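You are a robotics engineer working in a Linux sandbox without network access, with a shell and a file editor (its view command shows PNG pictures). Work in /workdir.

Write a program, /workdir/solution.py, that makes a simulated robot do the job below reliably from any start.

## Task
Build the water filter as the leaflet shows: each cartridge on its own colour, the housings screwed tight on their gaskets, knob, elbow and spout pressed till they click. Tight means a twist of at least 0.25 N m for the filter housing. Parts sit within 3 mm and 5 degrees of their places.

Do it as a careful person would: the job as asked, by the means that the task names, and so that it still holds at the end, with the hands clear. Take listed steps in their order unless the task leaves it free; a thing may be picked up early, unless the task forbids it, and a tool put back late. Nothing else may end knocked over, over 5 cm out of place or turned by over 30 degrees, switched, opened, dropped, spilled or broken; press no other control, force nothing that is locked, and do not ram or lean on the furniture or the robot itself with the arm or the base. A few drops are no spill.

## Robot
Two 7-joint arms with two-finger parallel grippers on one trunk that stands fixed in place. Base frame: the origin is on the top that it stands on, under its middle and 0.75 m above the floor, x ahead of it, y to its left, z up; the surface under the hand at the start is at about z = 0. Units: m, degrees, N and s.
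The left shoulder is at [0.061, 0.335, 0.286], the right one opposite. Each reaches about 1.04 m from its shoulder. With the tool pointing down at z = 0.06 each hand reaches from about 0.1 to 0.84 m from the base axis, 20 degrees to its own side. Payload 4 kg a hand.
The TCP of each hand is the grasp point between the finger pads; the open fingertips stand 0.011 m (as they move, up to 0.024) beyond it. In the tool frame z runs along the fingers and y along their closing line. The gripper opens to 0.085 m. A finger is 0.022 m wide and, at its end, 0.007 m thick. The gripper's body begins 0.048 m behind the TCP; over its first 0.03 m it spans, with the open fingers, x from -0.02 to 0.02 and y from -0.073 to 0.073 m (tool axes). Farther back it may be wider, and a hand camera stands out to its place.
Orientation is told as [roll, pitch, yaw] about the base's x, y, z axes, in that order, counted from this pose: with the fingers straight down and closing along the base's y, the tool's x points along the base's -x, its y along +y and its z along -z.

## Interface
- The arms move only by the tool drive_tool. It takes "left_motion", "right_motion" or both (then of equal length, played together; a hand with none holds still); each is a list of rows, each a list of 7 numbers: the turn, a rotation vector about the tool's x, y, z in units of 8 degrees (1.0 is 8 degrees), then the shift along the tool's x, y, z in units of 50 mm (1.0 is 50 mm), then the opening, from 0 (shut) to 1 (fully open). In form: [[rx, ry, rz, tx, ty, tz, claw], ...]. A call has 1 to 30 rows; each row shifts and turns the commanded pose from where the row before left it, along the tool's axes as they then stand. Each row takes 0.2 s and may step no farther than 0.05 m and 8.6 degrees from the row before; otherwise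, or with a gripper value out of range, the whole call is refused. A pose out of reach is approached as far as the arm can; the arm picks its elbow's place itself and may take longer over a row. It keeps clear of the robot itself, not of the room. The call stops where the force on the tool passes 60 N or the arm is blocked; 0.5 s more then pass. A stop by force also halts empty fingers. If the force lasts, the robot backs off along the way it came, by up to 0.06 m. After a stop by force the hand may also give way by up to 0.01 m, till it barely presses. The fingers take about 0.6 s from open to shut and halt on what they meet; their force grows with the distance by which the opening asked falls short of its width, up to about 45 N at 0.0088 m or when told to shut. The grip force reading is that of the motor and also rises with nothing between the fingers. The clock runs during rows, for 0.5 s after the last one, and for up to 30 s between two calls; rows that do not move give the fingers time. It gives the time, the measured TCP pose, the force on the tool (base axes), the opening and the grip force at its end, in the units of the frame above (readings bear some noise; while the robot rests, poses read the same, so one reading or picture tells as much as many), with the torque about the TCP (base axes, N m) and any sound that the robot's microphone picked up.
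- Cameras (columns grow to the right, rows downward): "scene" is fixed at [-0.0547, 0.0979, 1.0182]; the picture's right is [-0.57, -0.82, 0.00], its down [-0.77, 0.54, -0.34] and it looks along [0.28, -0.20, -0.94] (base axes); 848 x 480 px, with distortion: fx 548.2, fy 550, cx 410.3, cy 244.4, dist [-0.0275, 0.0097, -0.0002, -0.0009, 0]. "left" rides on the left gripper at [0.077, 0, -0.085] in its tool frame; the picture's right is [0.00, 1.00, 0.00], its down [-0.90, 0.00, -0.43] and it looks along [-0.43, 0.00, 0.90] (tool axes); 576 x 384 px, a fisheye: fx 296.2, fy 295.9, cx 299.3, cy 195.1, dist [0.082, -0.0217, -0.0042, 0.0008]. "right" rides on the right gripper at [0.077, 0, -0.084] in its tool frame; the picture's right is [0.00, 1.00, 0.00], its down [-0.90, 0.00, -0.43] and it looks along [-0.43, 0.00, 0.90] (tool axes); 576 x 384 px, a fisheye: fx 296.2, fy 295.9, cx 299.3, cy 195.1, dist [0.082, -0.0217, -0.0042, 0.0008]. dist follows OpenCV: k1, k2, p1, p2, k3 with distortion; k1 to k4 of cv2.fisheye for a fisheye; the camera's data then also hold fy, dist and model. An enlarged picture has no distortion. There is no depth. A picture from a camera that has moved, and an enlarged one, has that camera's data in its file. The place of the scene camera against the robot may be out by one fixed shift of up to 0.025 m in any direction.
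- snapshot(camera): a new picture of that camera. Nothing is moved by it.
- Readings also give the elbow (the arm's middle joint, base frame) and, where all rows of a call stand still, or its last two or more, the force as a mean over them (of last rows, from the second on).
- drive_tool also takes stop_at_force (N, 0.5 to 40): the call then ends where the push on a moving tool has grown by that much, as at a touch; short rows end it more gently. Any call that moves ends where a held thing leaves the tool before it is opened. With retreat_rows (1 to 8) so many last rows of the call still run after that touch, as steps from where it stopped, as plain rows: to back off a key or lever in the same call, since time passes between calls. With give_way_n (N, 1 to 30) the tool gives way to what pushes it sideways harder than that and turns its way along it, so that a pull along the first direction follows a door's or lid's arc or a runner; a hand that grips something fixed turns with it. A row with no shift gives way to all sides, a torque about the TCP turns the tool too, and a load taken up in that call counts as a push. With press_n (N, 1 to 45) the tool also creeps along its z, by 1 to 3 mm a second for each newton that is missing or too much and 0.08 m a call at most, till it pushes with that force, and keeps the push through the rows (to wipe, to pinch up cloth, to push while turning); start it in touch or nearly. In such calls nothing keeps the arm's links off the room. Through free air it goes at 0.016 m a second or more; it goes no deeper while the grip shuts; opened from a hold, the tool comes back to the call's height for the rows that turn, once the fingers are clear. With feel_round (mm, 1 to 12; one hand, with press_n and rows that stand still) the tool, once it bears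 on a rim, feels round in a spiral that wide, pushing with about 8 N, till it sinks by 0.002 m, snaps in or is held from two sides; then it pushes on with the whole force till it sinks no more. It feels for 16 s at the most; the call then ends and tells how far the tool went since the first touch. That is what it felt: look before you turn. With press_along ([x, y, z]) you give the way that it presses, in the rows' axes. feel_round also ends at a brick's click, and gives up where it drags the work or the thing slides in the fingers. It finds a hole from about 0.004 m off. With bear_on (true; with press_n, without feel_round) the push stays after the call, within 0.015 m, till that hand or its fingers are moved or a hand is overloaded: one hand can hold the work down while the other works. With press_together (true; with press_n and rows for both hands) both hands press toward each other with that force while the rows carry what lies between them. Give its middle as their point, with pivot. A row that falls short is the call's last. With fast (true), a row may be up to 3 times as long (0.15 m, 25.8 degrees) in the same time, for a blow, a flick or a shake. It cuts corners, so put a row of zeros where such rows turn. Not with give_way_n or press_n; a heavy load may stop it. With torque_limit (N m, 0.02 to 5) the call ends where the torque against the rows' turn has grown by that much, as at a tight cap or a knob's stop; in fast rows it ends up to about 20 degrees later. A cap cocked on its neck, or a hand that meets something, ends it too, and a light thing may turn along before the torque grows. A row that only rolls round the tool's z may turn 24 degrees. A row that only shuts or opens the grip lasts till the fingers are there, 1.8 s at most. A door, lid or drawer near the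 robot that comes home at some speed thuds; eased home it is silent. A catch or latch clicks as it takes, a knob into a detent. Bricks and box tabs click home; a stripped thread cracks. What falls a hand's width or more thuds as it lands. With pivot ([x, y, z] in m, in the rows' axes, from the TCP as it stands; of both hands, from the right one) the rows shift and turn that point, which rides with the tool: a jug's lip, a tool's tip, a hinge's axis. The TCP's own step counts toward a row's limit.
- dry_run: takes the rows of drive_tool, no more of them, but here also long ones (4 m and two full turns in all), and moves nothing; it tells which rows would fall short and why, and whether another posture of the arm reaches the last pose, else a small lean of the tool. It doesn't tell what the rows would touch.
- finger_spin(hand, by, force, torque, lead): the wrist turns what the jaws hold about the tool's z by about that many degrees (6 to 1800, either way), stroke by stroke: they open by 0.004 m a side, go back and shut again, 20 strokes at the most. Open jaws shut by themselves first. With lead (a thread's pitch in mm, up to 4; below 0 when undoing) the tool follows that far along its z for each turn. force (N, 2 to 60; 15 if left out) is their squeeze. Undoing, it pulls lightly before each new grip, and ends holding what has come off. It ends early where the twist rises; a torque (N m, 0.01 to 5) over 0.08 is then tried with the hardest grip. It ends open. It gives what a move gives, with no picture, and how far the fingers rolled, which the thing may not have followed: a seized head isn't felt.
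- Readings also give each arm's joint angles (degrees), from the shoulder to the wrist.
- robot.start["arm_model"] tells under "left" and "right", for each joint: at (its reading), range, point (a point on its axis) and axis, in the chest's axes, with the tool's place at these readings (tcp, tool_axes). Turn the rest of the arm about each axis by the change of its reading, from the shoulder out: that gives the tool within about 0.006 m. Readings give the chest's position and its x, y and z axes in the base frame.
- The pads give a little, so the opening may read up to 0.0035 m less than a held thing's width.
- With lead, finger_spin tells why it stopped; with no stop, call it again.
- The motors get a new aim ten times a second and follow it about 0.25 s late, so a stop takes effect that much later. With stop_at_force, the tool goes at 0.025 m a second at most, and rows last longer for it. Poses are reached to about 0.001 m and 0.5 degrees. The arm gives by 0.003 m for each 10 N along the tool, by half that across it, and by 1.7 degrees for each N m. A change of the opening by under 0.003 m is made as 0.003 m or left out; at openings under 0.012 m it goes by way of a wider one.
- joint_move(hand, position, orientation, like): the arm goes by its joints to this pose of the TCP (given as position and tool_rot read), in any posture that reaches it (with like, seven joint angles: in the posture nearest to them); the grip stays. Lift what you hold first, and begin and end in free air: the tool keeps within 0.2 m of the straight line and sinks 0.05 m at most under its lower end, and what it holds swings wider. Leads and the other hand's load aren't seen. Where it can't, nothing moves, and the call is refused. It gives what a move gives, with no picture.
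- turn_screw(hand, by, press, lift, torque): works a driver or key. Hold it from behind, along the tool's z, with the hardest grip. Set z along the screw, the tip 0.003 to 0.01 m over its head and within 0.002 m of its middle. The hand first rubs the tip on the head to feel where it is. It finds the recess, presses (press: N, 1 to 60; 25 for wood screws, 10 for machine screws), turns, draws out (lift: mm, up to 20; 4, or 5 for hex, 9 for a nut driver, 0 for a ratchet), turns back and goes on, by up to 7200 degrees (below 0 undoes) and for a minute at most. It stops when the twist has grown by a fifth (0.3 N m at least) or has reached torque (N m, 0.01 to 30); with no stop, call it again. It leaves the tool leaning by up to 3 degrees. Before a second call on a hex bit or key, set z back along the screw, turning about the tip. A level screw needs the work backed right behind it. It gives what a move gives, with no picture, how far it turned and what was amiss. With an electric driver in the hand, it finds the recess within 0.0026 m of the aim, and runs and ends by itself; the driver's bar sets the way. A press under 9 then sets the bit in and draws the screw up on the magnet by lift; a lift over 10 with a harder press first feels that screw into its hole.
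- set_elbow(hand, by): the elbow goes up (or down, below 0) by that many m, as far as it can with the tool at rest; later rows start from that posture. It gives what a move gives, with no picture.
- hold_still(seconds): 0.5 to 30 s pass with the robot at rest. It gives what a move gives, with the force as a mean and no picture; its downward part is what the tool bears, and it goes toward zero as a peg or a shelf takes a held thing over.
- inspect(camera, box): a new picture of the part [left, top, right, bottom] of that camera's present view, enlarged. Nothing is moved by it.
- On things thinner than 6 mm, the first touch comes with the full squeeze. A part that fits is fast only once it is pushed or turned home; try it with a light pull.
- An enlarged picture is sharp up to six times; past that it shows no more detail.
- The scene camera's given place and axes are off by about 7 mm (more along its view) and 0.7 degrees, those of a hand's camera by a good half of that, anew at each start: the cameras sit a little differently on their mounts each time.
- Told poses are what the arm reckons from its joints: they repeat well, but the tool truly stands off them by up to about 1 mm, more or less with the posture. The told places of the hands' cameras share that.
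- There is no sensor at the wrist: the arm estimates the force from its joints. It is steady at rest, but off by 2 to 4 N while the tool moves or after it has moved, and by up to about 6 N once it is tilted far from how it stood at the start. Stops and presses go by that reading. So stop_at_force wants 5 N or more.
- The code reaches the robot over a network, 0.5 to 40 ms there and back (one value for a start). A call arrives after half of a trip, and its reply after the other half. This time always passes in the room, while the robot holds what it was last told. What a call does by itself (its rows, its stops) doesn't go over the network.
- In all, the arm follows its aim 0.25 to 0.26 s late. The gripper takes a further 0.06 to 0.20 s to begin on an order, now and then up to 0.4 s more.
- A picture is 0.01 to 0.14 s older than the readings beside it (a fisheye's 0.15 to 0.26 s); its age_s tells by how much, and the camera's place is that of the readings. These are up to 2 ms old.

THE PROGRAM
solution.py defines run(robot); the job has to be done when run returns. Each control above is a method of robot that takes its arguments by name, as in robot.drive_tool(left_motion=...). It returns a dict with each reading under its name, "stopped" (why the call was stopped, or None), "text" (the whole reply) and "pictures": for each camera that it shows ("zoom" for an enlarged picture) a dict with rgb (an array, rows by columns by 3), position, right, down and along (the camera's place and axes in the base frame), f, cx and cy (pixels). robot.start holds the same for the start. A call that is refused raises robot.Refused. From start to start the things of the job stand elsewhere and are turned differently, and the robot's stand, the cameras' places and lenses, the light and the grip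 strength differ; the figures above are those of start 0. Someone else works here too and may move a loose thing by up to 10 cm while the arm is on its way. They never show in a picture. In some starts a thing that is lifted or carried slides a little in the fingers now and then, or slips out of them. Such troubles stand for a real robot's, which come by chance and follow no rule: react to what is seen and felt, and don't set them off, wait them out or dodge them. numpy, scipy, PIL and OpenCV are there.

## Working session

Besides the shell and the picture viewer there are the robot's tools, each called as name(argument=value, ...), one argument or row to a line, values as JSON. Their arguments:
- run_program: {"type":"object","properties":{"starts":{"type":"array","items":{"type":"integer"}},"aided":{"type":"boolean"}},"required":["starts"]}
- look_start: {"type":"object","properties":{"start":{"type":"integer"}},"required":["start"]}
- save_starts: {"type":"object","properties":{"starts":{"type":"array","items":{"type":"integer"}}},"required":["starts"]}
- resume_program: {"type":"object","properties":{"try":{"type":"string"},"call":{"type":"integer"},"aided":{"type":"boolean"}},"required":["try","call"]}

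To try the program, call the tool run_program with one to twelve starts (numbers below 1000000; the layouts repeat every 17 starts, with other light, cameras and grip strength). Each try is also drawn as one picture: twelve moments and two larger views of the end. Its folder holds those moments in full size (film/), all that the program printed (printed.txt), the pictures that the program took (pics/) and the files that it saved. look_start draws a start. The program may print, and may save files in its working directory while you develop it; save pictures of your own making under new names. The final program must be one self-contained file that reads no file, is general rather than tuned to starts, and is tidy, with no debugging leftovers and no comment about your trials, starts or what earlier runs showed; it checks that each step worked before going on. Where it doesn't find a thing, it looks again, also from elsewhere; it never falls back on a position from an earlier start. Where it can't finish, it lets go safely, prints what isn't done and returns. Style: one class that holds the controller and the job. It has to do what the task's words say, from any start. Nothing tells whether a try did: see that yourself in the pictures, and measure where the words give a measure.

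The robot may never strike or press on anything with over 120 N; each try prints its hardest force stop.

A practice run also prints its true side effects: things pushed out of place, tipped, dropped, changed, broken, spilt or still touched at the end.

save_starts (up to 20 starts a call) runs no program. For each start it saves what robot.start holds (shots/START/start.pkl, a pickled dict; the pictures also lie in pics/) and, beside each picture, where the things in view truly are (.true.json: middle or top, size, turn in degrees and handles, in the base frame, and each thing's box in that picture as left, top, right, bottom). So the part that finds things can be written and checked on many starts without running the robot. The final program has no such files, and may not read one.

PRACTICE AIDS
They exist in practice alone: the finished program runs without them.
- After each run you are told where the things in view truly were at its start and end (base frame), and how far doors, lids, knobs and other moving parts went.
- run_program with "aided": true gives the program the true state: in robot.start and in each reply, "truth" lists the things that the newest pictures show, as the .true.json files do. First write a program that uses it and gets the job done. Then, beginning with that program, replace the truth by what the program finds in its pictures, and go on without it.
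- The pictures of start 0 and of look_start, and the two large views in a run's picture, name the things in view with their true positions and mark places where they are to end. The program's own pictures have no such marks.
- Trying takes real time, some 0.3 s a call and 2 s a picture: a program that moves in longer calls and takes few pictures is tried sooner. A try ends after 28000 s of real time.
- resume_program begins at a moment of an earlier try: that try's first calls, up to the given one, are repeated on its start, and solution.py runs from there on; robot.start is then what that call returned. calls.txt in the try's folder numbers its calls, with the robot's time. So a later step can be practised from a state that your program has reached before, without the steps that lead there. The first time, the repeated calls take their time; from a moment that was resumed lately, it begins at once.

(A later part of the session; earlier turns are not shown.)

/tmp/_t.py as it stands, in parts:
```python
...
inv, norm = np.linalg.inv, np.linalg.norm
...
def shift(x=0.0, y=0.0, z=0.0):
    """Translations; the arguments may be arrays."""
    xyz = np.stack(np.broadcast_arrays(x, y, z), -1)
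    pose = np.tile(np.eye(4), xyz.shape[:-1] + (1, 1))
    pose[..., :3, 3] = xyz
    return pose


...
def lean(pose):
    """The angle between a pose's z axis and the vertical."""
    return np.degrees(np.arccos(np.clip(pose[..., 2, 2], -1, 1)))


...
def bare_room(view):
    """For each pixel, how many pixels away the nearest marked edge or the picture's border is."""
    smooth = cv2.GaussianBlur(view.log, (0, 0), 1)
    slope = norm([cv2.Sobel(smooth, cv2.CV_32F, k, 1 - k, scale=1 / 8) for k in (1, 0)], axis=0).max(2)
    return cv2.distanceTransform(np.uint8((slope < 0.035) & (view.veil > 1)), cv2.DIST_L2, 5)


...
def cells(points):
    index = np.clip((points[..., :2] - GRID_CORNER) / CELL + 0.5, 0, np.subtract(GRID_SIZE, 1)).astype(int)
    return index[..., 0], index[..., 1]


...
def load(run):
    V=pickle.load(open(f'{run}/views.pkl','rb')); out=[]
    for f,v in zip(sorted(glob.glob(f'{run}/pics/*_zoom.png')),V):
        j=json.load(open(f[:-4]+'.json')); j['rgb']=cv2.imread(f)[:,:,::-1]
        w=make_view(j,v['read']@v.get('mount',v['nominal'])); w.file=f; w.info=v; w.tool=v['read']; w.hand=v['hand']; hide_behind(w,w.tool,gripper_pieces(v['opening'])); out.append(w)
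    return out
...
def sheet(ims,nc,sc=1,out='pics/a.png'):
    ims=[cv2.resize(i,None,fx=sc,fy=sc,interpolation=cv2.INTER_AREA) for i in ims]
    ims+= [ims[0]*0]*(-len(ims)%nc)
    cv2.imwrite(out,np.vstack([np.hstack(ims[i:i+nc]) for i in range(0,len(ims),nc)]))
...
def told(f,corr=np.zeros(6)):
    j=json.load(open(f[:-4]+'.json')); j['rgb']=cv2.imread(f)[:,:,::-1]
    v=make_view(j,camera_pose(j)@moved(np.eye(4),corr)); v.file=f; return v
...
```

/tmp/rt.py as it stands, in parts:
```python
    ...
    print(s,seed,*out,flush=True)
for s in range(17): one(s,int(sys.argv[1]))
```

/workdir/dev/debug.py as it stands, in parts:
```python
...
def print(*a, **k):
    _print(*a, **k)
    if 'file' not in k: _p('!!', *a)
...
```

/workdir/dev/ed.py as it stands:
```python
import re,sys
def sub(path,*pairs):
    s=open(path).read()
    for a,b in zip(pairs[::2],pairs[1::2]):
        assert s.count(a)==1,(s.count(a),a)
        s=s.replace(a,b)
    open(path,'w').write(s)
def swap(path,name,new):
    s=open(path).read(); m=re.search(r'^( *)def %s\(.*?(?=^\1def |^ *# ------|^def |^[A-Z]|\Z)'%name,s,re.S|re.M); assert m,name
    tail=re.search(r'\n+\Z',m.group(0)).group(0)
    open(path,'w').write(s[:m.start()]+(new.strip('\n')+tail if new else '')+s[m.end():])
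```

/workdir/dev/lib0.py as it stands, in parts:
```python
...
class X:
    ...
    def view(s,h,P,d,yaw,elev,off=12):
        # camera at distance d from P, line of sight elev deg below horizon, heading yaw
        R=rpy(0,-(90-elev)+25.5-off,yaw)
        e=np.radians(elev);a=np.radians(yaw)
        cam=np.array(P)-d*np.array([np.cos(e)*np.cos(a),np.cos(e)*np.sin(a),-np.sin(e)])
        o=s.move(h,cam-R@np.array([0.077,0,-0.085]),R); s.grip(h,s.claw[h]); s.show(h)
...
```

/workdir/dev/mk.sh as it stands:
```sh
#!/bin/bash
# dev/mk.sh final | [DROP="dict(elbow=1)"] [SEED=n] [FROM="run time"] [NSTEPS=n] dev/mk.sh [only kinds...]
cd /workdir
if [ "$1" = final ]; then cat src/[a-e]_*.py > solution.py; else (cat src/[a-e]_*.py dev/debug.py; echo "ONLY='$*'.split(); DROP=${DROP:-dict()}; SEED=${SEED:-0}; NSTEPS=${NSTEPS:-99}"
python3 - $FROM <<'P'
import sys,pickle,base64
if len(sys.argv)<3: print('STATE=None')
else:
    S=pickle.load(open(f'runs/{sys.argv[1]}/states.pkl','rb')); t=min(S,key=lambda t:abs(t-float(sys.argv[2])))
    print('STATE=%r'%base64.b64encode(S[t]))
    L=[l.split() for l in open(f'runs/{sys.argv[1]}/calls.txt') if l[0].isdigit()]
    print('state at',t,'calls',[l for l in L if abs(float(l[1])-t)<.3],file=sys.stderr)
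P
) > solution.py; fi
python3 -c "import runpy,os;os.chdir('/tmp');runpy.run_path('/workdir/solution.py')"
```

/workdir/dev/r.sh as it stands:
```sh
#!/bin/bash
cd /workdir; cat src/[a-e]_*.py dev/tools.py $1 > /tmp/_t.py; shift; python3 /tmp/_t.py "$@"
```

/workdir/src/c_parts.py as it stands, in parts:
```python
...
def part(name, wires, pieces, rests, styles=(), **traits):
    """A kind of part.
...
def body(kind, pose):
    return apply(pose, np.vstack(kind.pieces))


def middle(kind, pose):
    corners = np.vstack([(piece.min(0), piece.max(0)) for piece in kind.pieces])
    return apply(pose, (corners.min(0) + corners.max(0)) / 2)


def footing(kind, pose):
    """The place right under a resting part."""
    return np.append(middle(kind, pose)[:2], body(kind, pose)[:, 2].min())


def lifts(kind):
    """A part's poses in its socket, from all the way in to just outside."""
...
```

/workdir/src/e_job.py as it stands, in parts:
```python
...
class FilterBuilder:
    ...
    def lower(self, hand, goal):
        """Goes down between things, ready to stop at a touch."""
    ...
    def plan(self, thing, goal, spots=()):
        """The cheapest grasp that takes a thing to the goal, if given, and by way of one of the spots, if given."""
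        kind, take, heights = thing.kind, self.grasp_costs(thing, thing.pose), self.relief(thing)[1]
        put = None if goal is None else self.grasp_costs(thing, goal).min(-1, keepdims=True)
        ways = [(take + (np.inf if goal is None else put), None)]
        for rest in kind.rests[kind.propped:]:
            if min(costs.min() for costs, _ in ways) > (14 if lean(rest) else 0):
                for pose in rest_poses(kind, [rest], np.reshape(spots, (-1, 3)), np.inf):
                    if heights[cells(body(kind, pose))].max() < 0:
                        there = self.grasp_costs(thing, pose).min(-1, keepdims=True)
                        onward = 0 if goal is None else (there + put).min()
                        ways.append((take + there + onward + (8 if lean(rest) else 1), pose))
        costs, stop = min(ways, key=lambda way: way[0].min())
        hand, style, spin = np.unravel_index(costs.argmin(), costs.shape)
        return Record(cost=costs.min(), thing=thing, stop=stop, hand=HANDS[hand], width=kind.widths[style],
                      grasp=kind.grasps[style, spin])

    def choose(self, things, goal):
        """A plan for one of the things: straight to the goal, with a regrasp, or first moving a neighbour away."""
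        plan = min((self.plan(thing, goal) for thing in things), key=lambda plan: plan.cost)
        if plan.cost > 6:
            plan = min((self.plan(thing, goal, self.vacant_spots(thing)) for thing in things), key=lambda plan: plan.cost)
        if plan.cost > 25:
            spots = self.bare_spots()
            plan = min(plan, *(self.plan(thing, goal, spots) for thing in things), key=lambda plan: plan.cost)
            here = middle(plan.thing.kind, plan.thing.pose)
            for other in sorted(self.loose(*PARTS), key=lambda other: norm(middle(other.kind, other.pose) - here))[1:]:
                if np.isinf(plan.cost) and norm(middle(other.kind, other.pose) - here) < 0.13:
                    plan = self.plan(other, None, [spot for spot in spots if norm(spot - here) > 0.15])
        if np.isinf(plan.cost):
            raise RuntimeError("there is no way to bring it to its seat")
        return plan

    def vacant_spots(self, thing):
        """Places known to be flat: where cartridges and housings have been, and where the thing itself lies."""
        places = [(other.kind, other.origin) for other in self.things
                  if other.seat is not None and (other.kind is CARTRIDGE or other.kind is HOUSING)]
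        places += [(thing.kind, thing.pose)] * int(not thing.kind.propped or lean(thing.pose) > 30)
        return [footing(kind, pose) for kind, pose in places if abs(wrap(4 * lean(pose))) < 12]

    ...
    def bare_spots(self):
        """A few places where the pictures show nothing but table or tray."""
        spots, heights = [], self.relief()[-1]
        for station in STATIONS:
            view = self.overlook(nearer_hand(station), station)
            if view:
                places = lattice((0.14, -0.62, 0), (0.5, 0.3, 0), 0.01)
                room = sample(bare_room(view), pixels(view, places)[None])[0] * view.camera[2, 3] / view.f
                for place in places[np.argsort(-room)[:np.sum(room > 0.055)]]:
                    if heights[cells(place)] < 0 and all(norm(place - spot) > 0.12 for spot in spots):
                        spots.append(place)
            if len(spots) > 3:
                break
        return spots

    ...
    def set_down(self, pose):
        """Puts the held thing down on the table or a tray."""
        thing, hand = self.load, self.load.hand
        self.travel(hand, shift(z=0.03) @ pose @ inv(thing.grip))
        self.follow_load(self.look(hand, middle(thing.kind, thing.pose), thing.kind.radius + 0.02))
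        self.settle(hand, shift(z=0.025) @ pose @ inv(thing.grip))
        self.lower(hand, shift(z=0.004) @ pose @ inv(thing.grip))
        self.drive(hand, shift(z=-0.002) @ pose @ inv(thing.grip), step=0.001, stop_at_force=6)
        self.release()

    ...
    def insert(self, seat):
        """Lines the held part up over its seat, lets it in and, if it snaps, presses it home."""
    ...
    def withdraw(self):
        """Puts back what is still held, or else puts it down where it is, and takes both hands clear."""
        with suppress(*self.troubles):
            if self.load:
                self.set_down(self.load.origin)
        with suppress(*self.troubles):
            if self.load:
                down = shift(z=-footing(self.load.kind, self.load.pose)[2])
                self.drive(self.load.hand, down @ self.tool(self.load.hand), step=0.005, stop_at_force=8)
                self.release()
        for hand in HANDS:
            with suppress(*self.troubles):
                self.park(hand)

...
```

```bash
cd /workdir; cat > /tmp/e.py <<'E'
import sys,re; sys.path.insert(0,'/workdir/dev')
from ed import sub,swap
J='src/e_job.py'
sub(J,'''            if min(costs.min() for costs, _ in ways) > (14 if lean(rest) else 0):
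''','''            bother = 1 if lean(rest) == 0 else 2.5 if lean(thing.pose) > 45 else 9
            if min(costs.min() for costs, _ in ways) > 5 + bother:
''','(8 if lean(rest) else 1)','bother')
E
python3 /tmp/e.py; sed -i 's/for s in range(17): one/for s in map(int,sys.argv[2:]): one/' dev/rt.py; cat dev/sim.py dev/rt.py > /tmp/rt2.py; OMP_NUM_THREADS=1 dev/r.sh /tmp/rt2.py 0 2 7 8 12 14; dev/mk.sh
```

```text
2 0 [ho r 7.0 14>14 top 0.23 via 0.16 0.14 l89 13s] [ho r 4.0 26>63 top 0.30 0s] [ho r 7.3 11>5 top 0.33 via 0.16 0.22 l89 7s] [ho r 3.5 26>63 top 0.30 0s]
7 0 [ho r 7.8 11>5 top 0.23 via 0.20 0.19 l89 7s] [ho r 3.6 26>63 top 0.28 0s]
8 0 [ho r 4.5 33>55 top 0.28 0s] [ho r 9.4 46>46 top 0.44 via 0.14 0.18 l89 8s] [ho l 3.5 50>39 top 0.32 0s]
12 0 [ho r 7.3 30>30 top 0.22 via 0.19 0.17 l89 13s] [ho l 3.4 42>48 top 0.28 1s] [ho r 9.5 6>5 top 0.24 via 0.24 0.22 l89 7s] [ho l 3.3 42>48 top 0.31 0s]
14 0 [el r 10.7 42>42 top 0.31 0s] [ho r 5.6 33>56 top 0.22 0s] [ho r 6.8 11>5 top 0.22 via 0.20 0.18 l89 6s] [ho l 3.3 42>47 top 0.26 0s]
```

```bash
cd /workdir; cat > /tmp/l.py <<'E'
ims=[]
for run in ['010_start0','015_start1','016_start2','021_start3','021_start4','015_start7','011_start8','021_start9','011_start11','021_start12','011_start15','012_start21']:
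    fs=sorted(glob.glob(f'/workdir/runs/{run}/pics/*_zoom.png')); V=[]
    for f in fs[:22]:
        j=json.load(open(f[:-4]+'.json'))
        if j['position'][2]>.41 and j['along'][2]<-.9 and j['position'][1]<-.3: V.append(f)
    if not V: print(run,'none'); continue
    v=told(V[0]); room=bare_room(v)*v.camera[2,3]/v.f; im=v.rgb[:,:,::-1].astype(np.uint8).copy()
    im[room==0]=(0,0,255); im[room>.058]=im[room>.058]//2+(0,120,0); im[(room>.035)&(room<.0365)]=(255,255,0); ims.append(cv2.resize(im,(400,400),interpolation=cv2.INTER_AREA))
sheet(ims,4)
E
dev/r.sh /tmp/l.py
```

```text
016_start2 none
```

View /workdir/pics/a.png

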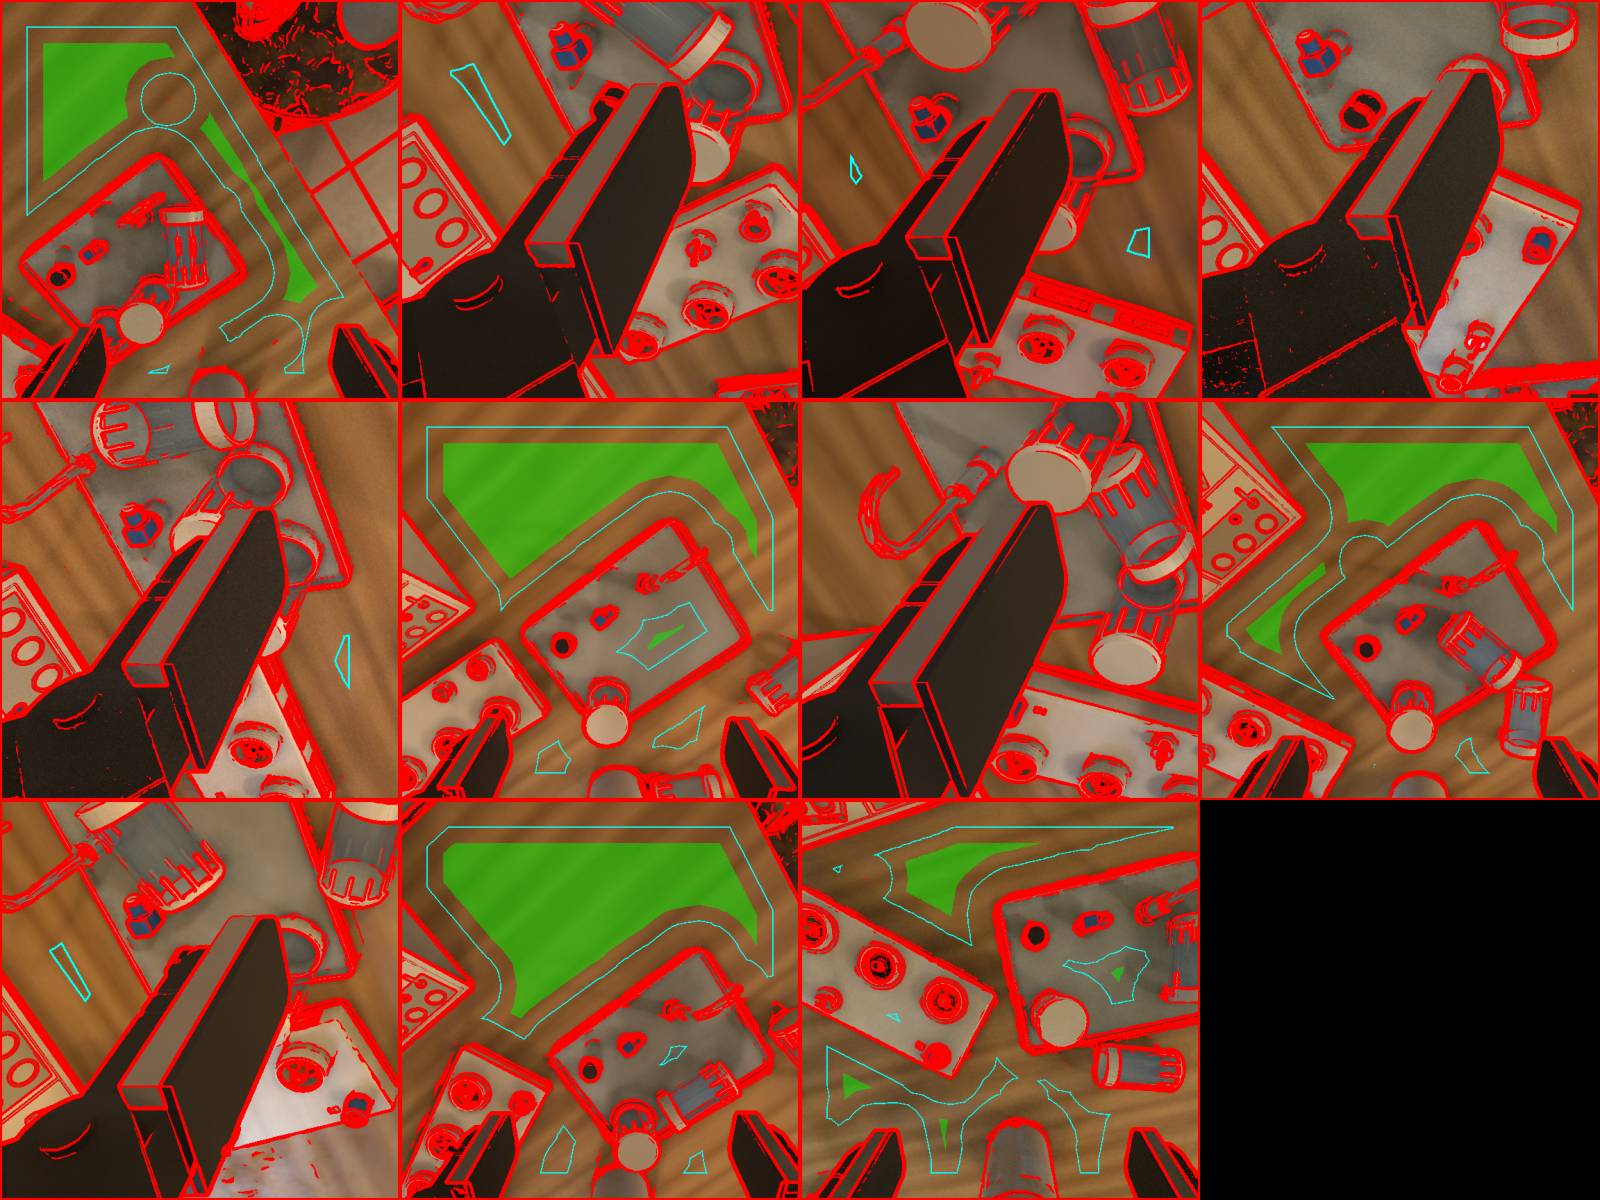

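```bash
cd /workdir; cat > /tmp/e.py <<'E'
import sys,re; sys.path.insert(0,'/workdir/dev')
from ed import sub,swap
J='src/e_job.py'
swap(J,'vacant_spots','')
sub(J,'''        if plan.cost > 6:
            plan = min((self.plan(thing, goal, self.vacant_spots(thing)) for thing in things), key=lambda plan: plan.cost)
        if plan.cost > 25:
            spots = self.bare_spots()
            plan = min(plan, *(self.plan(thing, goal, spots) for thing in things), key=lambda plan: plan.cost)
''','''        if plan.cost > (8 if lean(plan.thing.pose) > 45 else 15):
            spots = self.bare_spots()
            plan = min((self.plan(thing, goal, spots) for thing in things), key=lambda plan: plan.cost)
''','''self.lower(hand, shift(z=0.004) @ pose''','''self.lower(hand, shift(z=0.006) @ pose''',
'''view.camera[2, 3] / view.f
                for place in places[np.argsort(-room)[:np.sum(room > 0.055)]]:
                    if heights[cells(place)] < 0 and all(norm(place - spot) > 0.12 for spot in spots):''',
'''view.camera[2, 3] / view.f
                for place in places[np.argsort(-room)[:np.sum(room > 0.06)]]:
                    if heights[cells(place)] < 0 and all(norm(place - spot) > 0.1 for spot in spots):''')
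sub('src/c_parts.py','''def footing(kind, pose):
    """The place right under a resting part."""
    return np.append(middle(kind, pose)[:2], body(kind, pose)[:, 2].min())


''','')
sub(J,'shift(z=-footing(self.load.kind, self.load.pose)[2])','shift(z=-body(self.load.kind, self.load.pose)[:, 2].min())')
E
python3 /tmp/e.py; dev/mk.sh
```

```text
(no output)
```

run_program(
  starts=[34,35,36,37,38,41,42,46],
)

```text
start 34: the program ran to its end; ended at 1551 s after 787 calls; force stops 0; side effects: wf right tipped; picture: runs/023_start34/film.png
truly, at the start (base frame, m): water filter base middle [0.334, -0.084, 0.028], turned 14.0 degrees; housing gasket middle [0.342, 0.175, 0.014], turned 1.0 degrees; sediment cartridge middle [0.24, 0.257, 0.047], turned 1.0 degrees; housing gasket middle [0.34, 0.259, 0.014], turned 1.0 degrees; carbon cartridge middle [0.238, 0.341, 0.047], turned 1.0 degrees; housing gasket middle [0.338, 0.343, 0.014], turned 1.0 degrees; mineral cartridge middle [0.242, 0.173, 0.047], turned 1.0 degrees; filter housing middle [0.253, -0.269, 0.054], turned 180.0 degrees; filter housing middle [0.253, -0.355, 0.054], turned 180.0 degrees; filter housing middle [0.289, -0.439, 0.032], turned -166.0 degrees; swivel spout middle [0.355, -0.436, 0.073], turned -180.0 degrees; inlet elbow middle [0.355, -0.339, 0.023], turned 180.0 degrees; tap knob middle [0.355, -0.265, 0.015], turned 180.0 degrees; water filter leaflet middle [0.608, -0.053, 0.133], turned -87.0 degrees; filter cartridge tray middle [0.298, 0.258, 0.006], turned 1.0 degrees; filter housing tray middle [0.305, -0.355, 0.011], turned 180.0 degrees
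truly, at the end (base frame, m): water filter base middle [0.335, -0.087, 0.028], turned 13.0 degrees; housing gasket middle [0.254, -0.134, 0.031], turned -76.0 degrees; sediment cartridge middle [0.255, -0.133, 0.073], turned 78.0 degrees; housing gasket middle [0.341, -0.115, 0.032], turned -102.0 degrees; carbon cartridge middle [0.341, -0.114, 0.073], turned 4.0 degrees; housing gasket middle [0.425, -0.095, 0.031], turned -145.0 degrees; mineral cartridge middle [0.427, -0.094, 0.073], turned -30.0 degrees; filter housing middle [0.341, -0.114, 0.083], turned -124.0 degrees; filter housing middle [0.255, -0.133, 0.083], turned -120.0 degrees; filter housing middle [0.427, -0.095, 0.083], turned 59.0 degrees; swivel spout middle [0.336, -0.467, 0.008], turned 112.0 degrees; inlet elbow middle [0.216, -0.061, 0.049], turned 13.0 degrees; tap knob middle [0.369, -0.036, 0.053], turned -165.0 degrees
truly, parts that move: spray bottle trigger turns from 0 (shut) to 20 (open) degrees: -0 at the start, -0 to -0 on the way, -0 at the end
gasket: the gasket doesn't show in the hand
gasket: the gasket doesn't show on its seat
gasket: the gasket doesn't show on its seat
gasket: the right hand met something
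gasket: the gasket isn't where it was
housing: the left hand falls short
spout: the spout doesn't show in the hand
spout: the right hand falls short
spout: the spout isn't where it was
spout: there is no way to bring it to its seat
spout: there is no way to bring it to its seat
spout: there is no way to bring it to its seat
spout: there is no way to bring it to its seat
spout: there is no way to bring it to its seat
spout: there is no way to bring it to its seat
spout: there is no way to bring it to its seat
Stopped, as the spout couldn't be fitted. Not done: spout

start 35: the program ran to its end; ended at 2139 s after 926 calls; force stops 0; side effects: none; picture: runs/023_start35/film.png
truly, at the start (base frame, m): water filter base middle [0.297, -0.208, 0.028], turned -160.0 degrees; housing gasket middle [0.287, 0.037, 0.014], turned -1.0 degrees; sediment cartridge middle [0.188, 0.122, 0.047], turned -1.0 degrees; housing gasket middle [0.288, 0.121, 0.014], turned -1.0 degrees; carbon cartridge middle [0.189, 0.206, 0.047], turned -1.0 degrees; housing gasket middle [0.289, 0.205, 0.014], turned -1.0 degrees; mineral cartridge middle [0.187, 0.038, 0.047], turned -1.0 degrees; filter housing middle [0.203, -0.419, 0.054], turned 180.0 degrees; filter housing middle [0.091, -0.475, 0.028], turned 105.0 degrees; filter housing middle [0.225, -0.504, 0.032], turned -120.0 degrees; swivel spout middle [0.305, -0.586, 0.073], turned -180.0 degrees; inlet elbow middle [0.305, -0.489, 0.023], turned 180.0 degrees; tap knob middle [0.305, -0.415, 0.015], turned 180.0 degrees; filter housing tray middle [0.255, -0.505, 0.011], turned 180.0 degrees; water filter leaflet middle [0.576, -0.211, 0.133], turned -88.0 degrees; spray bottle trigger middle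 [0.45, -0.848, 0.097], turned to -0.0 degrees (shut 0.0, open 20.0)
truly, at the end (base frame, m): water filter base middle [0.294, -0.202, 0.028], turned -162.0 degrees; housing gasket middle [0.369, -0.149, 0.031], turned -66.0 degrees; sediment cartridge middle [0.369, -0.148, 0.073], turned -83.0 degrees; housing gasket middle [0.285, -0.176, 0.031], turned -65.0 degrees; carbon cartridge middle [0.286, -0.176, 0.073], turned 8.0 degrees; housing gasket middle [0.202, -0.201, 0.032], turned 171.0 degrees; mineral cartridge middle [0.202, -0.202, 0.073], turned -47.0 degrees; filter housing middle [0.286, -0.175, 0.083], turned -130.0 degrees; filter housing middle [0.202, -0.203, 0.083], turned 162.0 degrees; filter housing middle [0.369, -0.148, 0.083], turned -90.0 degrees; swivel spout middle [0.281, -0.639, 0.008], turned 105.0 degrees; inlet elbow middle [0.414, -0.216, 0.049], turned -163.0 degrees; tap knob middle [0.265, -0.256, 0.053], turned 172.0 degrees
truly, parts that move: spray bottle trigger turns from 0 (shut) to 20 (open) degrees: -0 at the start, -0 to -0 on the way, -0 at the end; blind slat turns from -5 (shut) to 75 (open) degrees: -5 at the start, -5 to -5 on the way, -5 at the end; blind slat turns from -5 (shut) to 75 (open) degrees: -5 at the start, -5 to -5 on the way, -5 at the end; blind slat turns from -5 (shut) to 75 (open) degrees: -5 at the start, -5 to -5 on the way, -5 at the end
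housing: it found no way there; nothing moved
housing: it found no way there; nothing moved
housing: the housing doesn't show on its seat
spout: the spout can't be put there as it is held
spout: the spout can't be put there as it is held
spout: the spout doesn't go in
spout: the spout doesn't go in
spout: the spout isn't where it was
spout: the spout isn't where it was
spout: the base has moved
spout: the base has moved
spout: the base has moved
spout: the base has moved
Stopped, as the spout couldn't be fitted. Not done: spout

start 36: the program ran to its end; ended at 1200 s after 607 calls; force stops 0; side effects: none; picture: runs/023_start36/film.png
truly, at the start (base frame, m): water filter base middle [0.29, -0.193, 0.028], turned -99.0 degrees; housing gasket middle [0.297, 0.021, 0.014], turned 0.0 degrees; sediment cartridge middle [0.197, 0.105, 0.047], turned 0.0 degrees; housing gasket middle [0.297, 0.105, 0.014], turned 0.0 degrees; carbon cartridge middle [0.197, 0.189, 0.047], turned 0.0 degrees; housing gasket middle [0.297, 0.189, 0.014], turned 0.0 degrees; mineral cartridge middle [0.197, 0.021, 0.047], turned 0.0 degrees; filter housing middle [0.203, -0.419, 0.054], turned 180.0 degrees; filter housing middle [0.094, -0.554, 0.028], turned -148.0 degrees; filter housing middle [0.226, -0.595, 0.032], turned -142.0 degrees; swivel spout middle [0.305, -0.586, 0.073], turned -180.0 degrees; inlet elbow middle [0.305, -0.489, 0.023], turned 180.0 degrees; tap knob middle [0.305, -0.415, 0.015], turned 180.0 degrees; water filter leaflet middle [0.527, -0.114, 0.133], turned -100.0 degrees; filter housing tray middle [0.255, -0.505, 0.011], turned 180.0 degrees; filter cartridge tray middle [0.255, 0.105, 0.006], turned 0.0 degrees
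truly, at the end (base frame, m): water filter base middle [0.287, -0.192, 0.028], turned -99.0 degrees; housing gasket middle [0.258, -0.188, 0.031], turned -78.0 degrees; sediment cartridge middle [0.272, -0.101, 0.073], turned -4.0 degrees; housing gasket middle [0.245, -0.274, 0.032], turned -128.0 degrees; carbon cartridge middle [0.258, -0.188, 0.073], turned 10.0 degrees; housing gasket middle [0.273, -0.101, 0.032], turned 8.0 degrees; mineral cartridge middle [0.246, -0.275, 0.073], turned 1.0 degrees; filter housing middle [0.259, -0.188, 0.083], turned -94.0 degrees; filter housing middle [0.246, -0.275, 0.083], turned 32.0 degrees; filter housing middle [0.272, -0.101, 0.083], turned -156.0 degrees; swivel spout middle [0.334, -0.31, 0.1], turned -98.0 degrees; inlet elbow middle [0.353, -0.091, 0.049], turned -99.0 degrees; tap knob middle [0.322, -0.242, 0.053], turned -104.0 degrees
truly, parts that move: spray bottle trigger turns from 0 (shut) to 20 (open) degrees: -0 at the start, -0 to -0 on the way, -0 at the end
housing: the housing isn't where it was

start 37: the program ran to its end; ended at 1158 s after 600 calls; force stops 0; side effects: none; picture: runs/023_start37/film.png
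truly, at the start (base frame, m): water filter base middle [0.369, -0.139, 0.028], turned -36.0 degrees; housing gasket middle [0.347, 0.071, 0.014], turned 0.0 degrees; sediment cartridge middle [0.247, 0.155, 0.047], turned 0.0 degrees; housing gasket middle [0.347, 0.155, 0.014], turned 0.0 degrees; carbon cartridge middle [0.247, 0.239, 0.047], turned 0.0 degrees; housing gasket middle [0.347, 0.239, 0.014], turned 0.0 degrees; mineral cartridge middle [0.247, 0.071, 0.047], turned 0.0 degrees; filter housing middle [0.253, -0.369, 0.054], turned 180.0 degrees; filter housing middle [0.161, -0.473, 0.028], turned 92.0 degrees; filter housing middle [0.253, -0.541, 0.054], turned 180.0 degrees; swivel spout middle [0.355, -0.536, 0.073], turned -180.0 degrees; inlet elbow middle [0.355, -0.439, 0.023], turned 180.0 degrees; tap knob middle [0.355, -0.365, 0.015], turned 180.0 degrees; water filter leaflet middle [0.632, -0.132, 0.133], turned -90.0 degrees; spray bottle trigger middle [0.5, -0.799, 0.097], turned to -0.0 degrees (shut 0.0, open 20.0); filter housing tray middle [0.305, -0.455, 0.011], turned 180.0 degrees
truly, at the end (base frame, m): water filter base middle [0.369, -0.139, 0.028], turned -36.0 degrees; housing gasket middle [0.282, -0.11, 0.032], turned 42.0 degrees; sediment cartridge middle [0.281, -0.11, 0.073], turned -1.0 degrees; housing gasket middle [0.352, -0.163, 0.031], turned -20.0 degrees; carbon cartridge middle [0.353, -0.162, 0.073], turned -91.0 degrees; housing gasket middle [0.422, -0.214, 0.031], turned -155.0 degrees; mineral cartridge middle [0.423, -0.214, 0.073], turned -72.0 degrees; filter housing middle [0.281, -0.11, 0.083], turned -52.0 degrees; filter housing middle [0.423, -0.214, 0.083], turned -85.0 degrees;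 filter housing middle [0.352, -0.162, 0.083], turned -159.0 degrees; swivel spout middle [0.496, -0.152, 0.1], turned -37.0 degrees; inlet elbow middle [0.309, -0.033, 0.049], turned -35.0 degrees; tap knob middle [0.429, -0.131, 0.053], turned -171.0 degrees
truly, parts that move: spray bottle trigger turns from 0 (shut) to 20 (open) degrees: -0 at the start, -0 to -0 on the way, -0 at the end

start 38: the program ran to its end; ended at 1809 s after 918 calls; force stops 0; side effects: none; picture: runs/023_start38/film.png
truly, at the start (base frame, m): water filter base middle [0.338, -0.201, 0.028], turned 49.0 degrees; housing gasket middle [0.347, 0.021, 0.014], turned 0.0 degrees; sediment cartridge middle [0.247, 0.105, 0.047], turned 0.0 degrees; housing gasket middle [0.347, 0.105, 0.014], turned 0.0 degrees; carbon cartridge middle [0.247, 0.189, 0.047], turned 0.0 degrees; housing gasket middle [0.347, 0.189, 0.014], turned 0.0 degrees; mineral cartridge middle [0.247, 0.021, 0.047], turned 0.0 degrees; filter housing middle [0.253, -0.419, 0.054], turned 180.0 degrees; filter housing middle [0.16, -0.517, 0.028], turned -106.0 degrees; filter housing middle [0.286, -0.6, 0.032], turned -70.0 degrees; swivel spout middle [0.355, -0.586, 0.073], turned -180.0 degrees; inlet elbow middle [0.355, -0.489, 0.023], turned 180.0 degrees; tap knob middle [0.355, -0.415, 0.015], turned 180.0 degrees; spray bottle trigger middle [0.5, -0.849, 0.097], turned to -0.0 degrees (shut 0.0, open 20.0); filter housing tray middle [0.305, -0.505, 0.011], turned 180.0 degrees; water filter leaflet middle [0.614, -0.178, 0.133], turned -86.0 degrees
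truly, at the end (base frame, m): water filter base middle [0.336, -0.2, 0.028], turned 50.0 degrees; housing gasket middle [0.3, -0.285, 0.031], turned -119.0 degrees; sediment cartridge middle [0.301, -0.286, 0.073], turned -64.0 degrees; housing gasket middle [0.356, -0.218, 0.031], turned -68.0 degrees; carbon cartridge middle [0.357, -0.217, 0.073], turned -38.0 degrees; housing gasket middle [0.414, -0.151, 0.031], turned -112.0 degrees; mineral cartridge middle [0.413, -0.15, 0.073], turned -19.0 degrees; filter housing middle [0.357, -0.218, 0.083], turned -163.0 degrees; filter housing middle [0.301, -0.286, 0.083], turned -93.0 degrees; filter housing middle [0.414, -0.15, 0.083], turned 47.0 degrees; swivel spout middle [0.324, -0.61, 0.008], turned -179.0 degrees; inlet elbow middle [0.227, -0.252, 0.049], turned 49.0 degrees; tap knob middle [0.332, -0.14, 0.053], turned -154.0 degrees
truly, parts that move: spray bottle trigger turns from 0 (shut) to 20 (open) degrees: -0 at the start, -0 to -0 on the way, -0 at the end
gasket: stopped (left hand): the held thing left the tool; the commanded pose is now the measured one
gasket: the gasket doesn't show in the hand
gasket: the gasket isn't where it was
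gasket: the gasket doesn't show in the hand
gasket: the gasket doesn't show in the hand
gasket: it slipped out of the fingers
housing: the housing isn't where it was
spout: the right hand met something
spout: the spout doesn't show in the hand
spout: the spout isn't where it was
spout: the base has moved
spout: the base has moved
spout: the base has moved
spout: the base has moved
spout: the base has moved
Stopped, as the spout couldn't be fitted. Not done: spout

start 41: the program ran to its end; ended at 1939 s after 826 calls; force stops 0; side effects: none; picture: runs/023_start41/film.png
truly, at the start (base frame, m): water filter base middle [0.384, -0.154, 0.028], turned -91.0 degrees; housing gasket middle [0.335, 0.071, 0.014], turned -1.0 degrees; sediment cartridge middle [0.236, 0.157, 0.047], turned -1.0 degrees; housing gasket middle [0.336, 0.155, 0.014], turned -1.0 degrees; carbon cartridge middle [0.238, 0.241, 0.047], turned -1.0 degrees; housing gasket middle [0.338, 0.239, 0.014], turned -1.0 degrees; mineral cartridge middle [0.235, 0.073, 0.047], turned -1.0 degrees; filter housing middle [0.256, -0.365, 0.054], turned 179.0 degrees; filter housing middle [0.254, -0.451, 0.054], turned 179.0 degrees; filter housing middle [0.286, -0.522, 0.032], turned -76.0 degrees; swivel spout middle [0.355, -0.533, 0.073], turned 179.0 degrees; inlet elbow middle [0.357, -0.435, 0.023], turned 179.0 degrees; tap knob middle [0.358, -0.362, 0.015], turned 179.0 degrees; water filter leaflet middle [0.609, -0.178, 0.133], turned -90.0 degrees; spray bottle trigger middle [0.5, -0.799, 0.097], turned to -0.0 degrees (shut 0.0, open 20.0); filter housing tray middle [0.306, -0.451, 0.011], turned 179.0 degrees
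truly, at the end (base frame, m): water filter base middle [0.379, -0.154, 0.028], turned -92.0 degrees; housing gasket middle [0.352, -0.154, 0.031], turned -11.0 degrees; sediment cartridge middle [0.354, -0.065, 0.073], turned -56.0 degrees; housing gasket middle [0.355, -0.066, 0.032], turned -20.0 degrees; carbon cartridge middle [0.351, -0.152, 0.073], turned -32.0 degrees; housing gasket middle [0.346, -0.24, 0.031], turned -136.0 degrees; mineral cartridge middle [0.347, -0.241, 0.073], turned -32.0 degrees; filter housing middle [0.354, -0.065, 0.083], turned -101.0 degrees; filter housing middle [0.351, -0.153, 0.083], turned -71.0 degrees; filter housing middle [0.347, -0.241, 0.083], turned 6.0 degrees; swivel spout middle [0.448, -0.26, 0.027], turned -34.0 degrees; inlet elbow middle [0.433, -0.046, 0.049], turned -92.0 degrees; tap knob middle [0.419, -0.2, 0.053], turned -124.0 degrees
truly, parts that move: spray bottle trigger turns from 0 (shut) to 20 (open) degrees: -0 at the start, -0 to -0 on the way, -0 at the end
housing: the housing isn't where it was
spout: the spout doesn't show in the hand
spout: the spout doesn't show on its seat
spout: there is no free way for the left hand
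spout: it found no way there; nothing moved
spout: it found no way there; nothing moved
spout: it found no way there; nothing moved
spout: it found no way there; nothing moved
spout: it found no way there; nothing moved
spout: it found no way there; nothing moved
spout: it found no way there; nothing moved
Stopped, as the spout couldn't be fitted. Not done: spout

start 42: the program ran to its end; ended at 1108 s after 563 calls; force stops 0; side effects: none; picture: runs/023_start42/film.png
truly, at the start (base frame, m): water filter base middle [0.309, -0.192, 0.028], turned -93.0 degrees; housing gasket middle [0.294, 0.02, 0.014], turned 3.0 degrees; sediment cartridge middle [0.19, 0.099, 0.047], turned 3.0 degrees; housing gasket middle [0.29, 0.104, 0.014], turned 3.0 degrees; carbon cartridge middle [0.185, 0.183, 0.047], turned 3.0 degrees; housing gasket middle [0.285, 0.188, 0.014], turned 3.0 degrees; mineral cartridge middle [0.194, 0.015, 0.047], turned 3.0 degrees; filter housing middle [0.203, -0.414, 0.054], turned -179.0 degrees; filter housing middle [0.014, -0.427, 0.028], turned -25.0 degrees; filter housing middle [0.089, -0.644, 0.028], turned 95.0 degrees; swivel spout middle [0.307, -0.581, 0.073], turned -179.0 degrees; inlet elbow middle [0.306, -0.483, 0.023], turned -179.0 degrees; tap knob middle [0.305, -0.409, 0.015], turned -179.0 degrees; water filter leaflet middle [0.519, -0.128, 0.133], turned -91.0 degrees; filter housing tray middle [0.256, -0.5, 0.011], turned -179.0 degrees
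truly, at the end (base frame, m): water filter base middle [0.305, -0.193, 0.028], turned -92.0 degrees; housing gasket middle [0.28, -0.105, 0.031], turned -37.0 degrees; sediment cartridge middle [0.279, -0.104, 0.073], turned -39.0 degrees; housing gasket middle [0.276, -0.192, 0.031], turned -67.0 degrees; carbon cartridge middle [0.277, -0.192, 0.073], turned 21.0 degrees; housing gasket middle [0.274, -0.279, 0.032], turned -173.0 degrees; mineral cartridge middle [0.275, -0.28, 0.073], turned 17.0 degrees; filter housing middle [0.277, -0.192, 0.083], turned -85.0 degrees; filter housing middle [0.013, -0.427, 0.028], turned -25.0 degrees; filter housing middle [0.28, -0.104, 0.083], turned 103.0 degrees; swivel spout middle [0.307, -0.58, 0.073], turned -179.0 degrees; inlet elbow middle [0.359, -0.084, 0.049], turned -92.0 degrees; tap knob middle [0.346, -0.238, 0.053], turned -131.0 degrees
truly, parts that move: spray bottle trigger turns from 0 (shut) to 20 (open) degrees: -0 at the start, -0 to -0 on the way, -0 at the end
housing: there is no free way for the right hand
housing: the housing can't be put there as it is held
housing: the right hand falls short
housing: the right hand falls short
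housing: the right hand falls short
housing: the right hand falls short
housing: the right hand falls short
housing: the housing can't be put there as it is held
housing: the right hand falls short
housing: the right hand falls short
Stopped, as the housing couldn't be fitted. Not done: housing, spout

start 46: the program ran to its end; ended at 1684 s after 319 calls; force stops 0; side effects: none; picture: runs/023_start46/film.png
truly, at the start (base frame, m): water filter base middle [0.356, -0.203, 0.028], turned 10.0 degrees; housing gasket middle [0.34, 0.093, 0.014], turned 1.0 degrees; sediment cartridge middle [0.238, 0.174, 0.047], turned 1.0 degrees; housing gasket middle [0.338, 0.177, 0.014], turned 1.0 degrees; carbon cartridge middle [0.236, 0.258, 0.047], turned 1.0 degrees; housing gasket middle [0.336, 0.261, 0.014], turned 1.0 degrees; mineral cartridge middle [0.24, 0.09, 0.047], turned 1.0 degrees; filter housing middle [0.253, -0.369, 0.054], turned 180.0 degrees; filter housing middle [0.15, -0.476, 0.028], turned 62.0 degrees; filter housing middle [0.314, -0.502, 0.032], turned 16.0 degrees; swivel spout middle [0.355, -0.536, 0.073], turned -180.0 degrees; inlet elbow middle [0.355, -0.439, 0.023], turned 180.0 degrees; tap knob middle [0.355, -0.365, 0.015], turned 180.0 degrees; spray bottle trigger middle [0.5, -0.799, 0.097], turned to -0.0 degrees (shut 0.0, open 20.0); filter housing tray middle [0.305, -0.455, 0.011], turned 180.0 degrees; filter cartridge tray middle [0.296, 0.176, 0.006], turned 1.0 degrees
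truly, at the end (base frame, m): water filter base middle [0.356, -0.203, 0.028], turned 10.0 degrees; housing gasket middle [0.34, 0.093, 0.014], turned 1.0 degrees; sediment cartridge middle [0.238, 0.174, 0.047], turned 1.0 degrees; housing gasket middle [0.338, 0.177, 0.014], turned 1.0 degrees; carbon cartridge middle [0.236, 0.258, 0.047], turned 1.0 degrees; housing gasket middle [0.336, 0.261, 0.014], turned 1.0 degrees; mineral cartridge middle [0.24, 0.09, 0.047], turned 1.0 degrees; filter housing middle [0.253, -0.369, 0.054], turned 180.0 degrees; filter housing middle [0.15, -0.476, 0.028], turned 62.0 degrees; filter housing middle [0.314, -0.502, 0.032], turned 16.0 degrees; swivel spout middle [0.355, -0.536, 0.073], turned -180.0 degrees; inlet elbow middle [0.349, -0.447, 0.02], turned 179.0 degrees; tap knob middle [0.355, -0.365, 0.015], turned 180.0 degrees
truly, parts that move: spray bottle trigger turns from 0 (shut) to 20 (open) degrees: -0 at the start, -0 to -0 on the way, -0 at the end
elbow: the elbow doesn't go in
elbow: the elbow can't be put there as it is held
elbow: the elbow isn't where it was
elbow: not found: elbow
elbow: there is no free way for the left hand
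elbow: there is no free way for the right hand
elbow: there is no free way for the right hand
elbow: there is no free way for the right hand
elbow: there is no free way for the right hand
elbow: there is no free way for the right hand
Stopped, as the elbow couldn't be fitted. Not done: elbow, knob, gasket, gasket, gasket, cartridge, cartridge, cartridge, housing, housing, housing, spout
```

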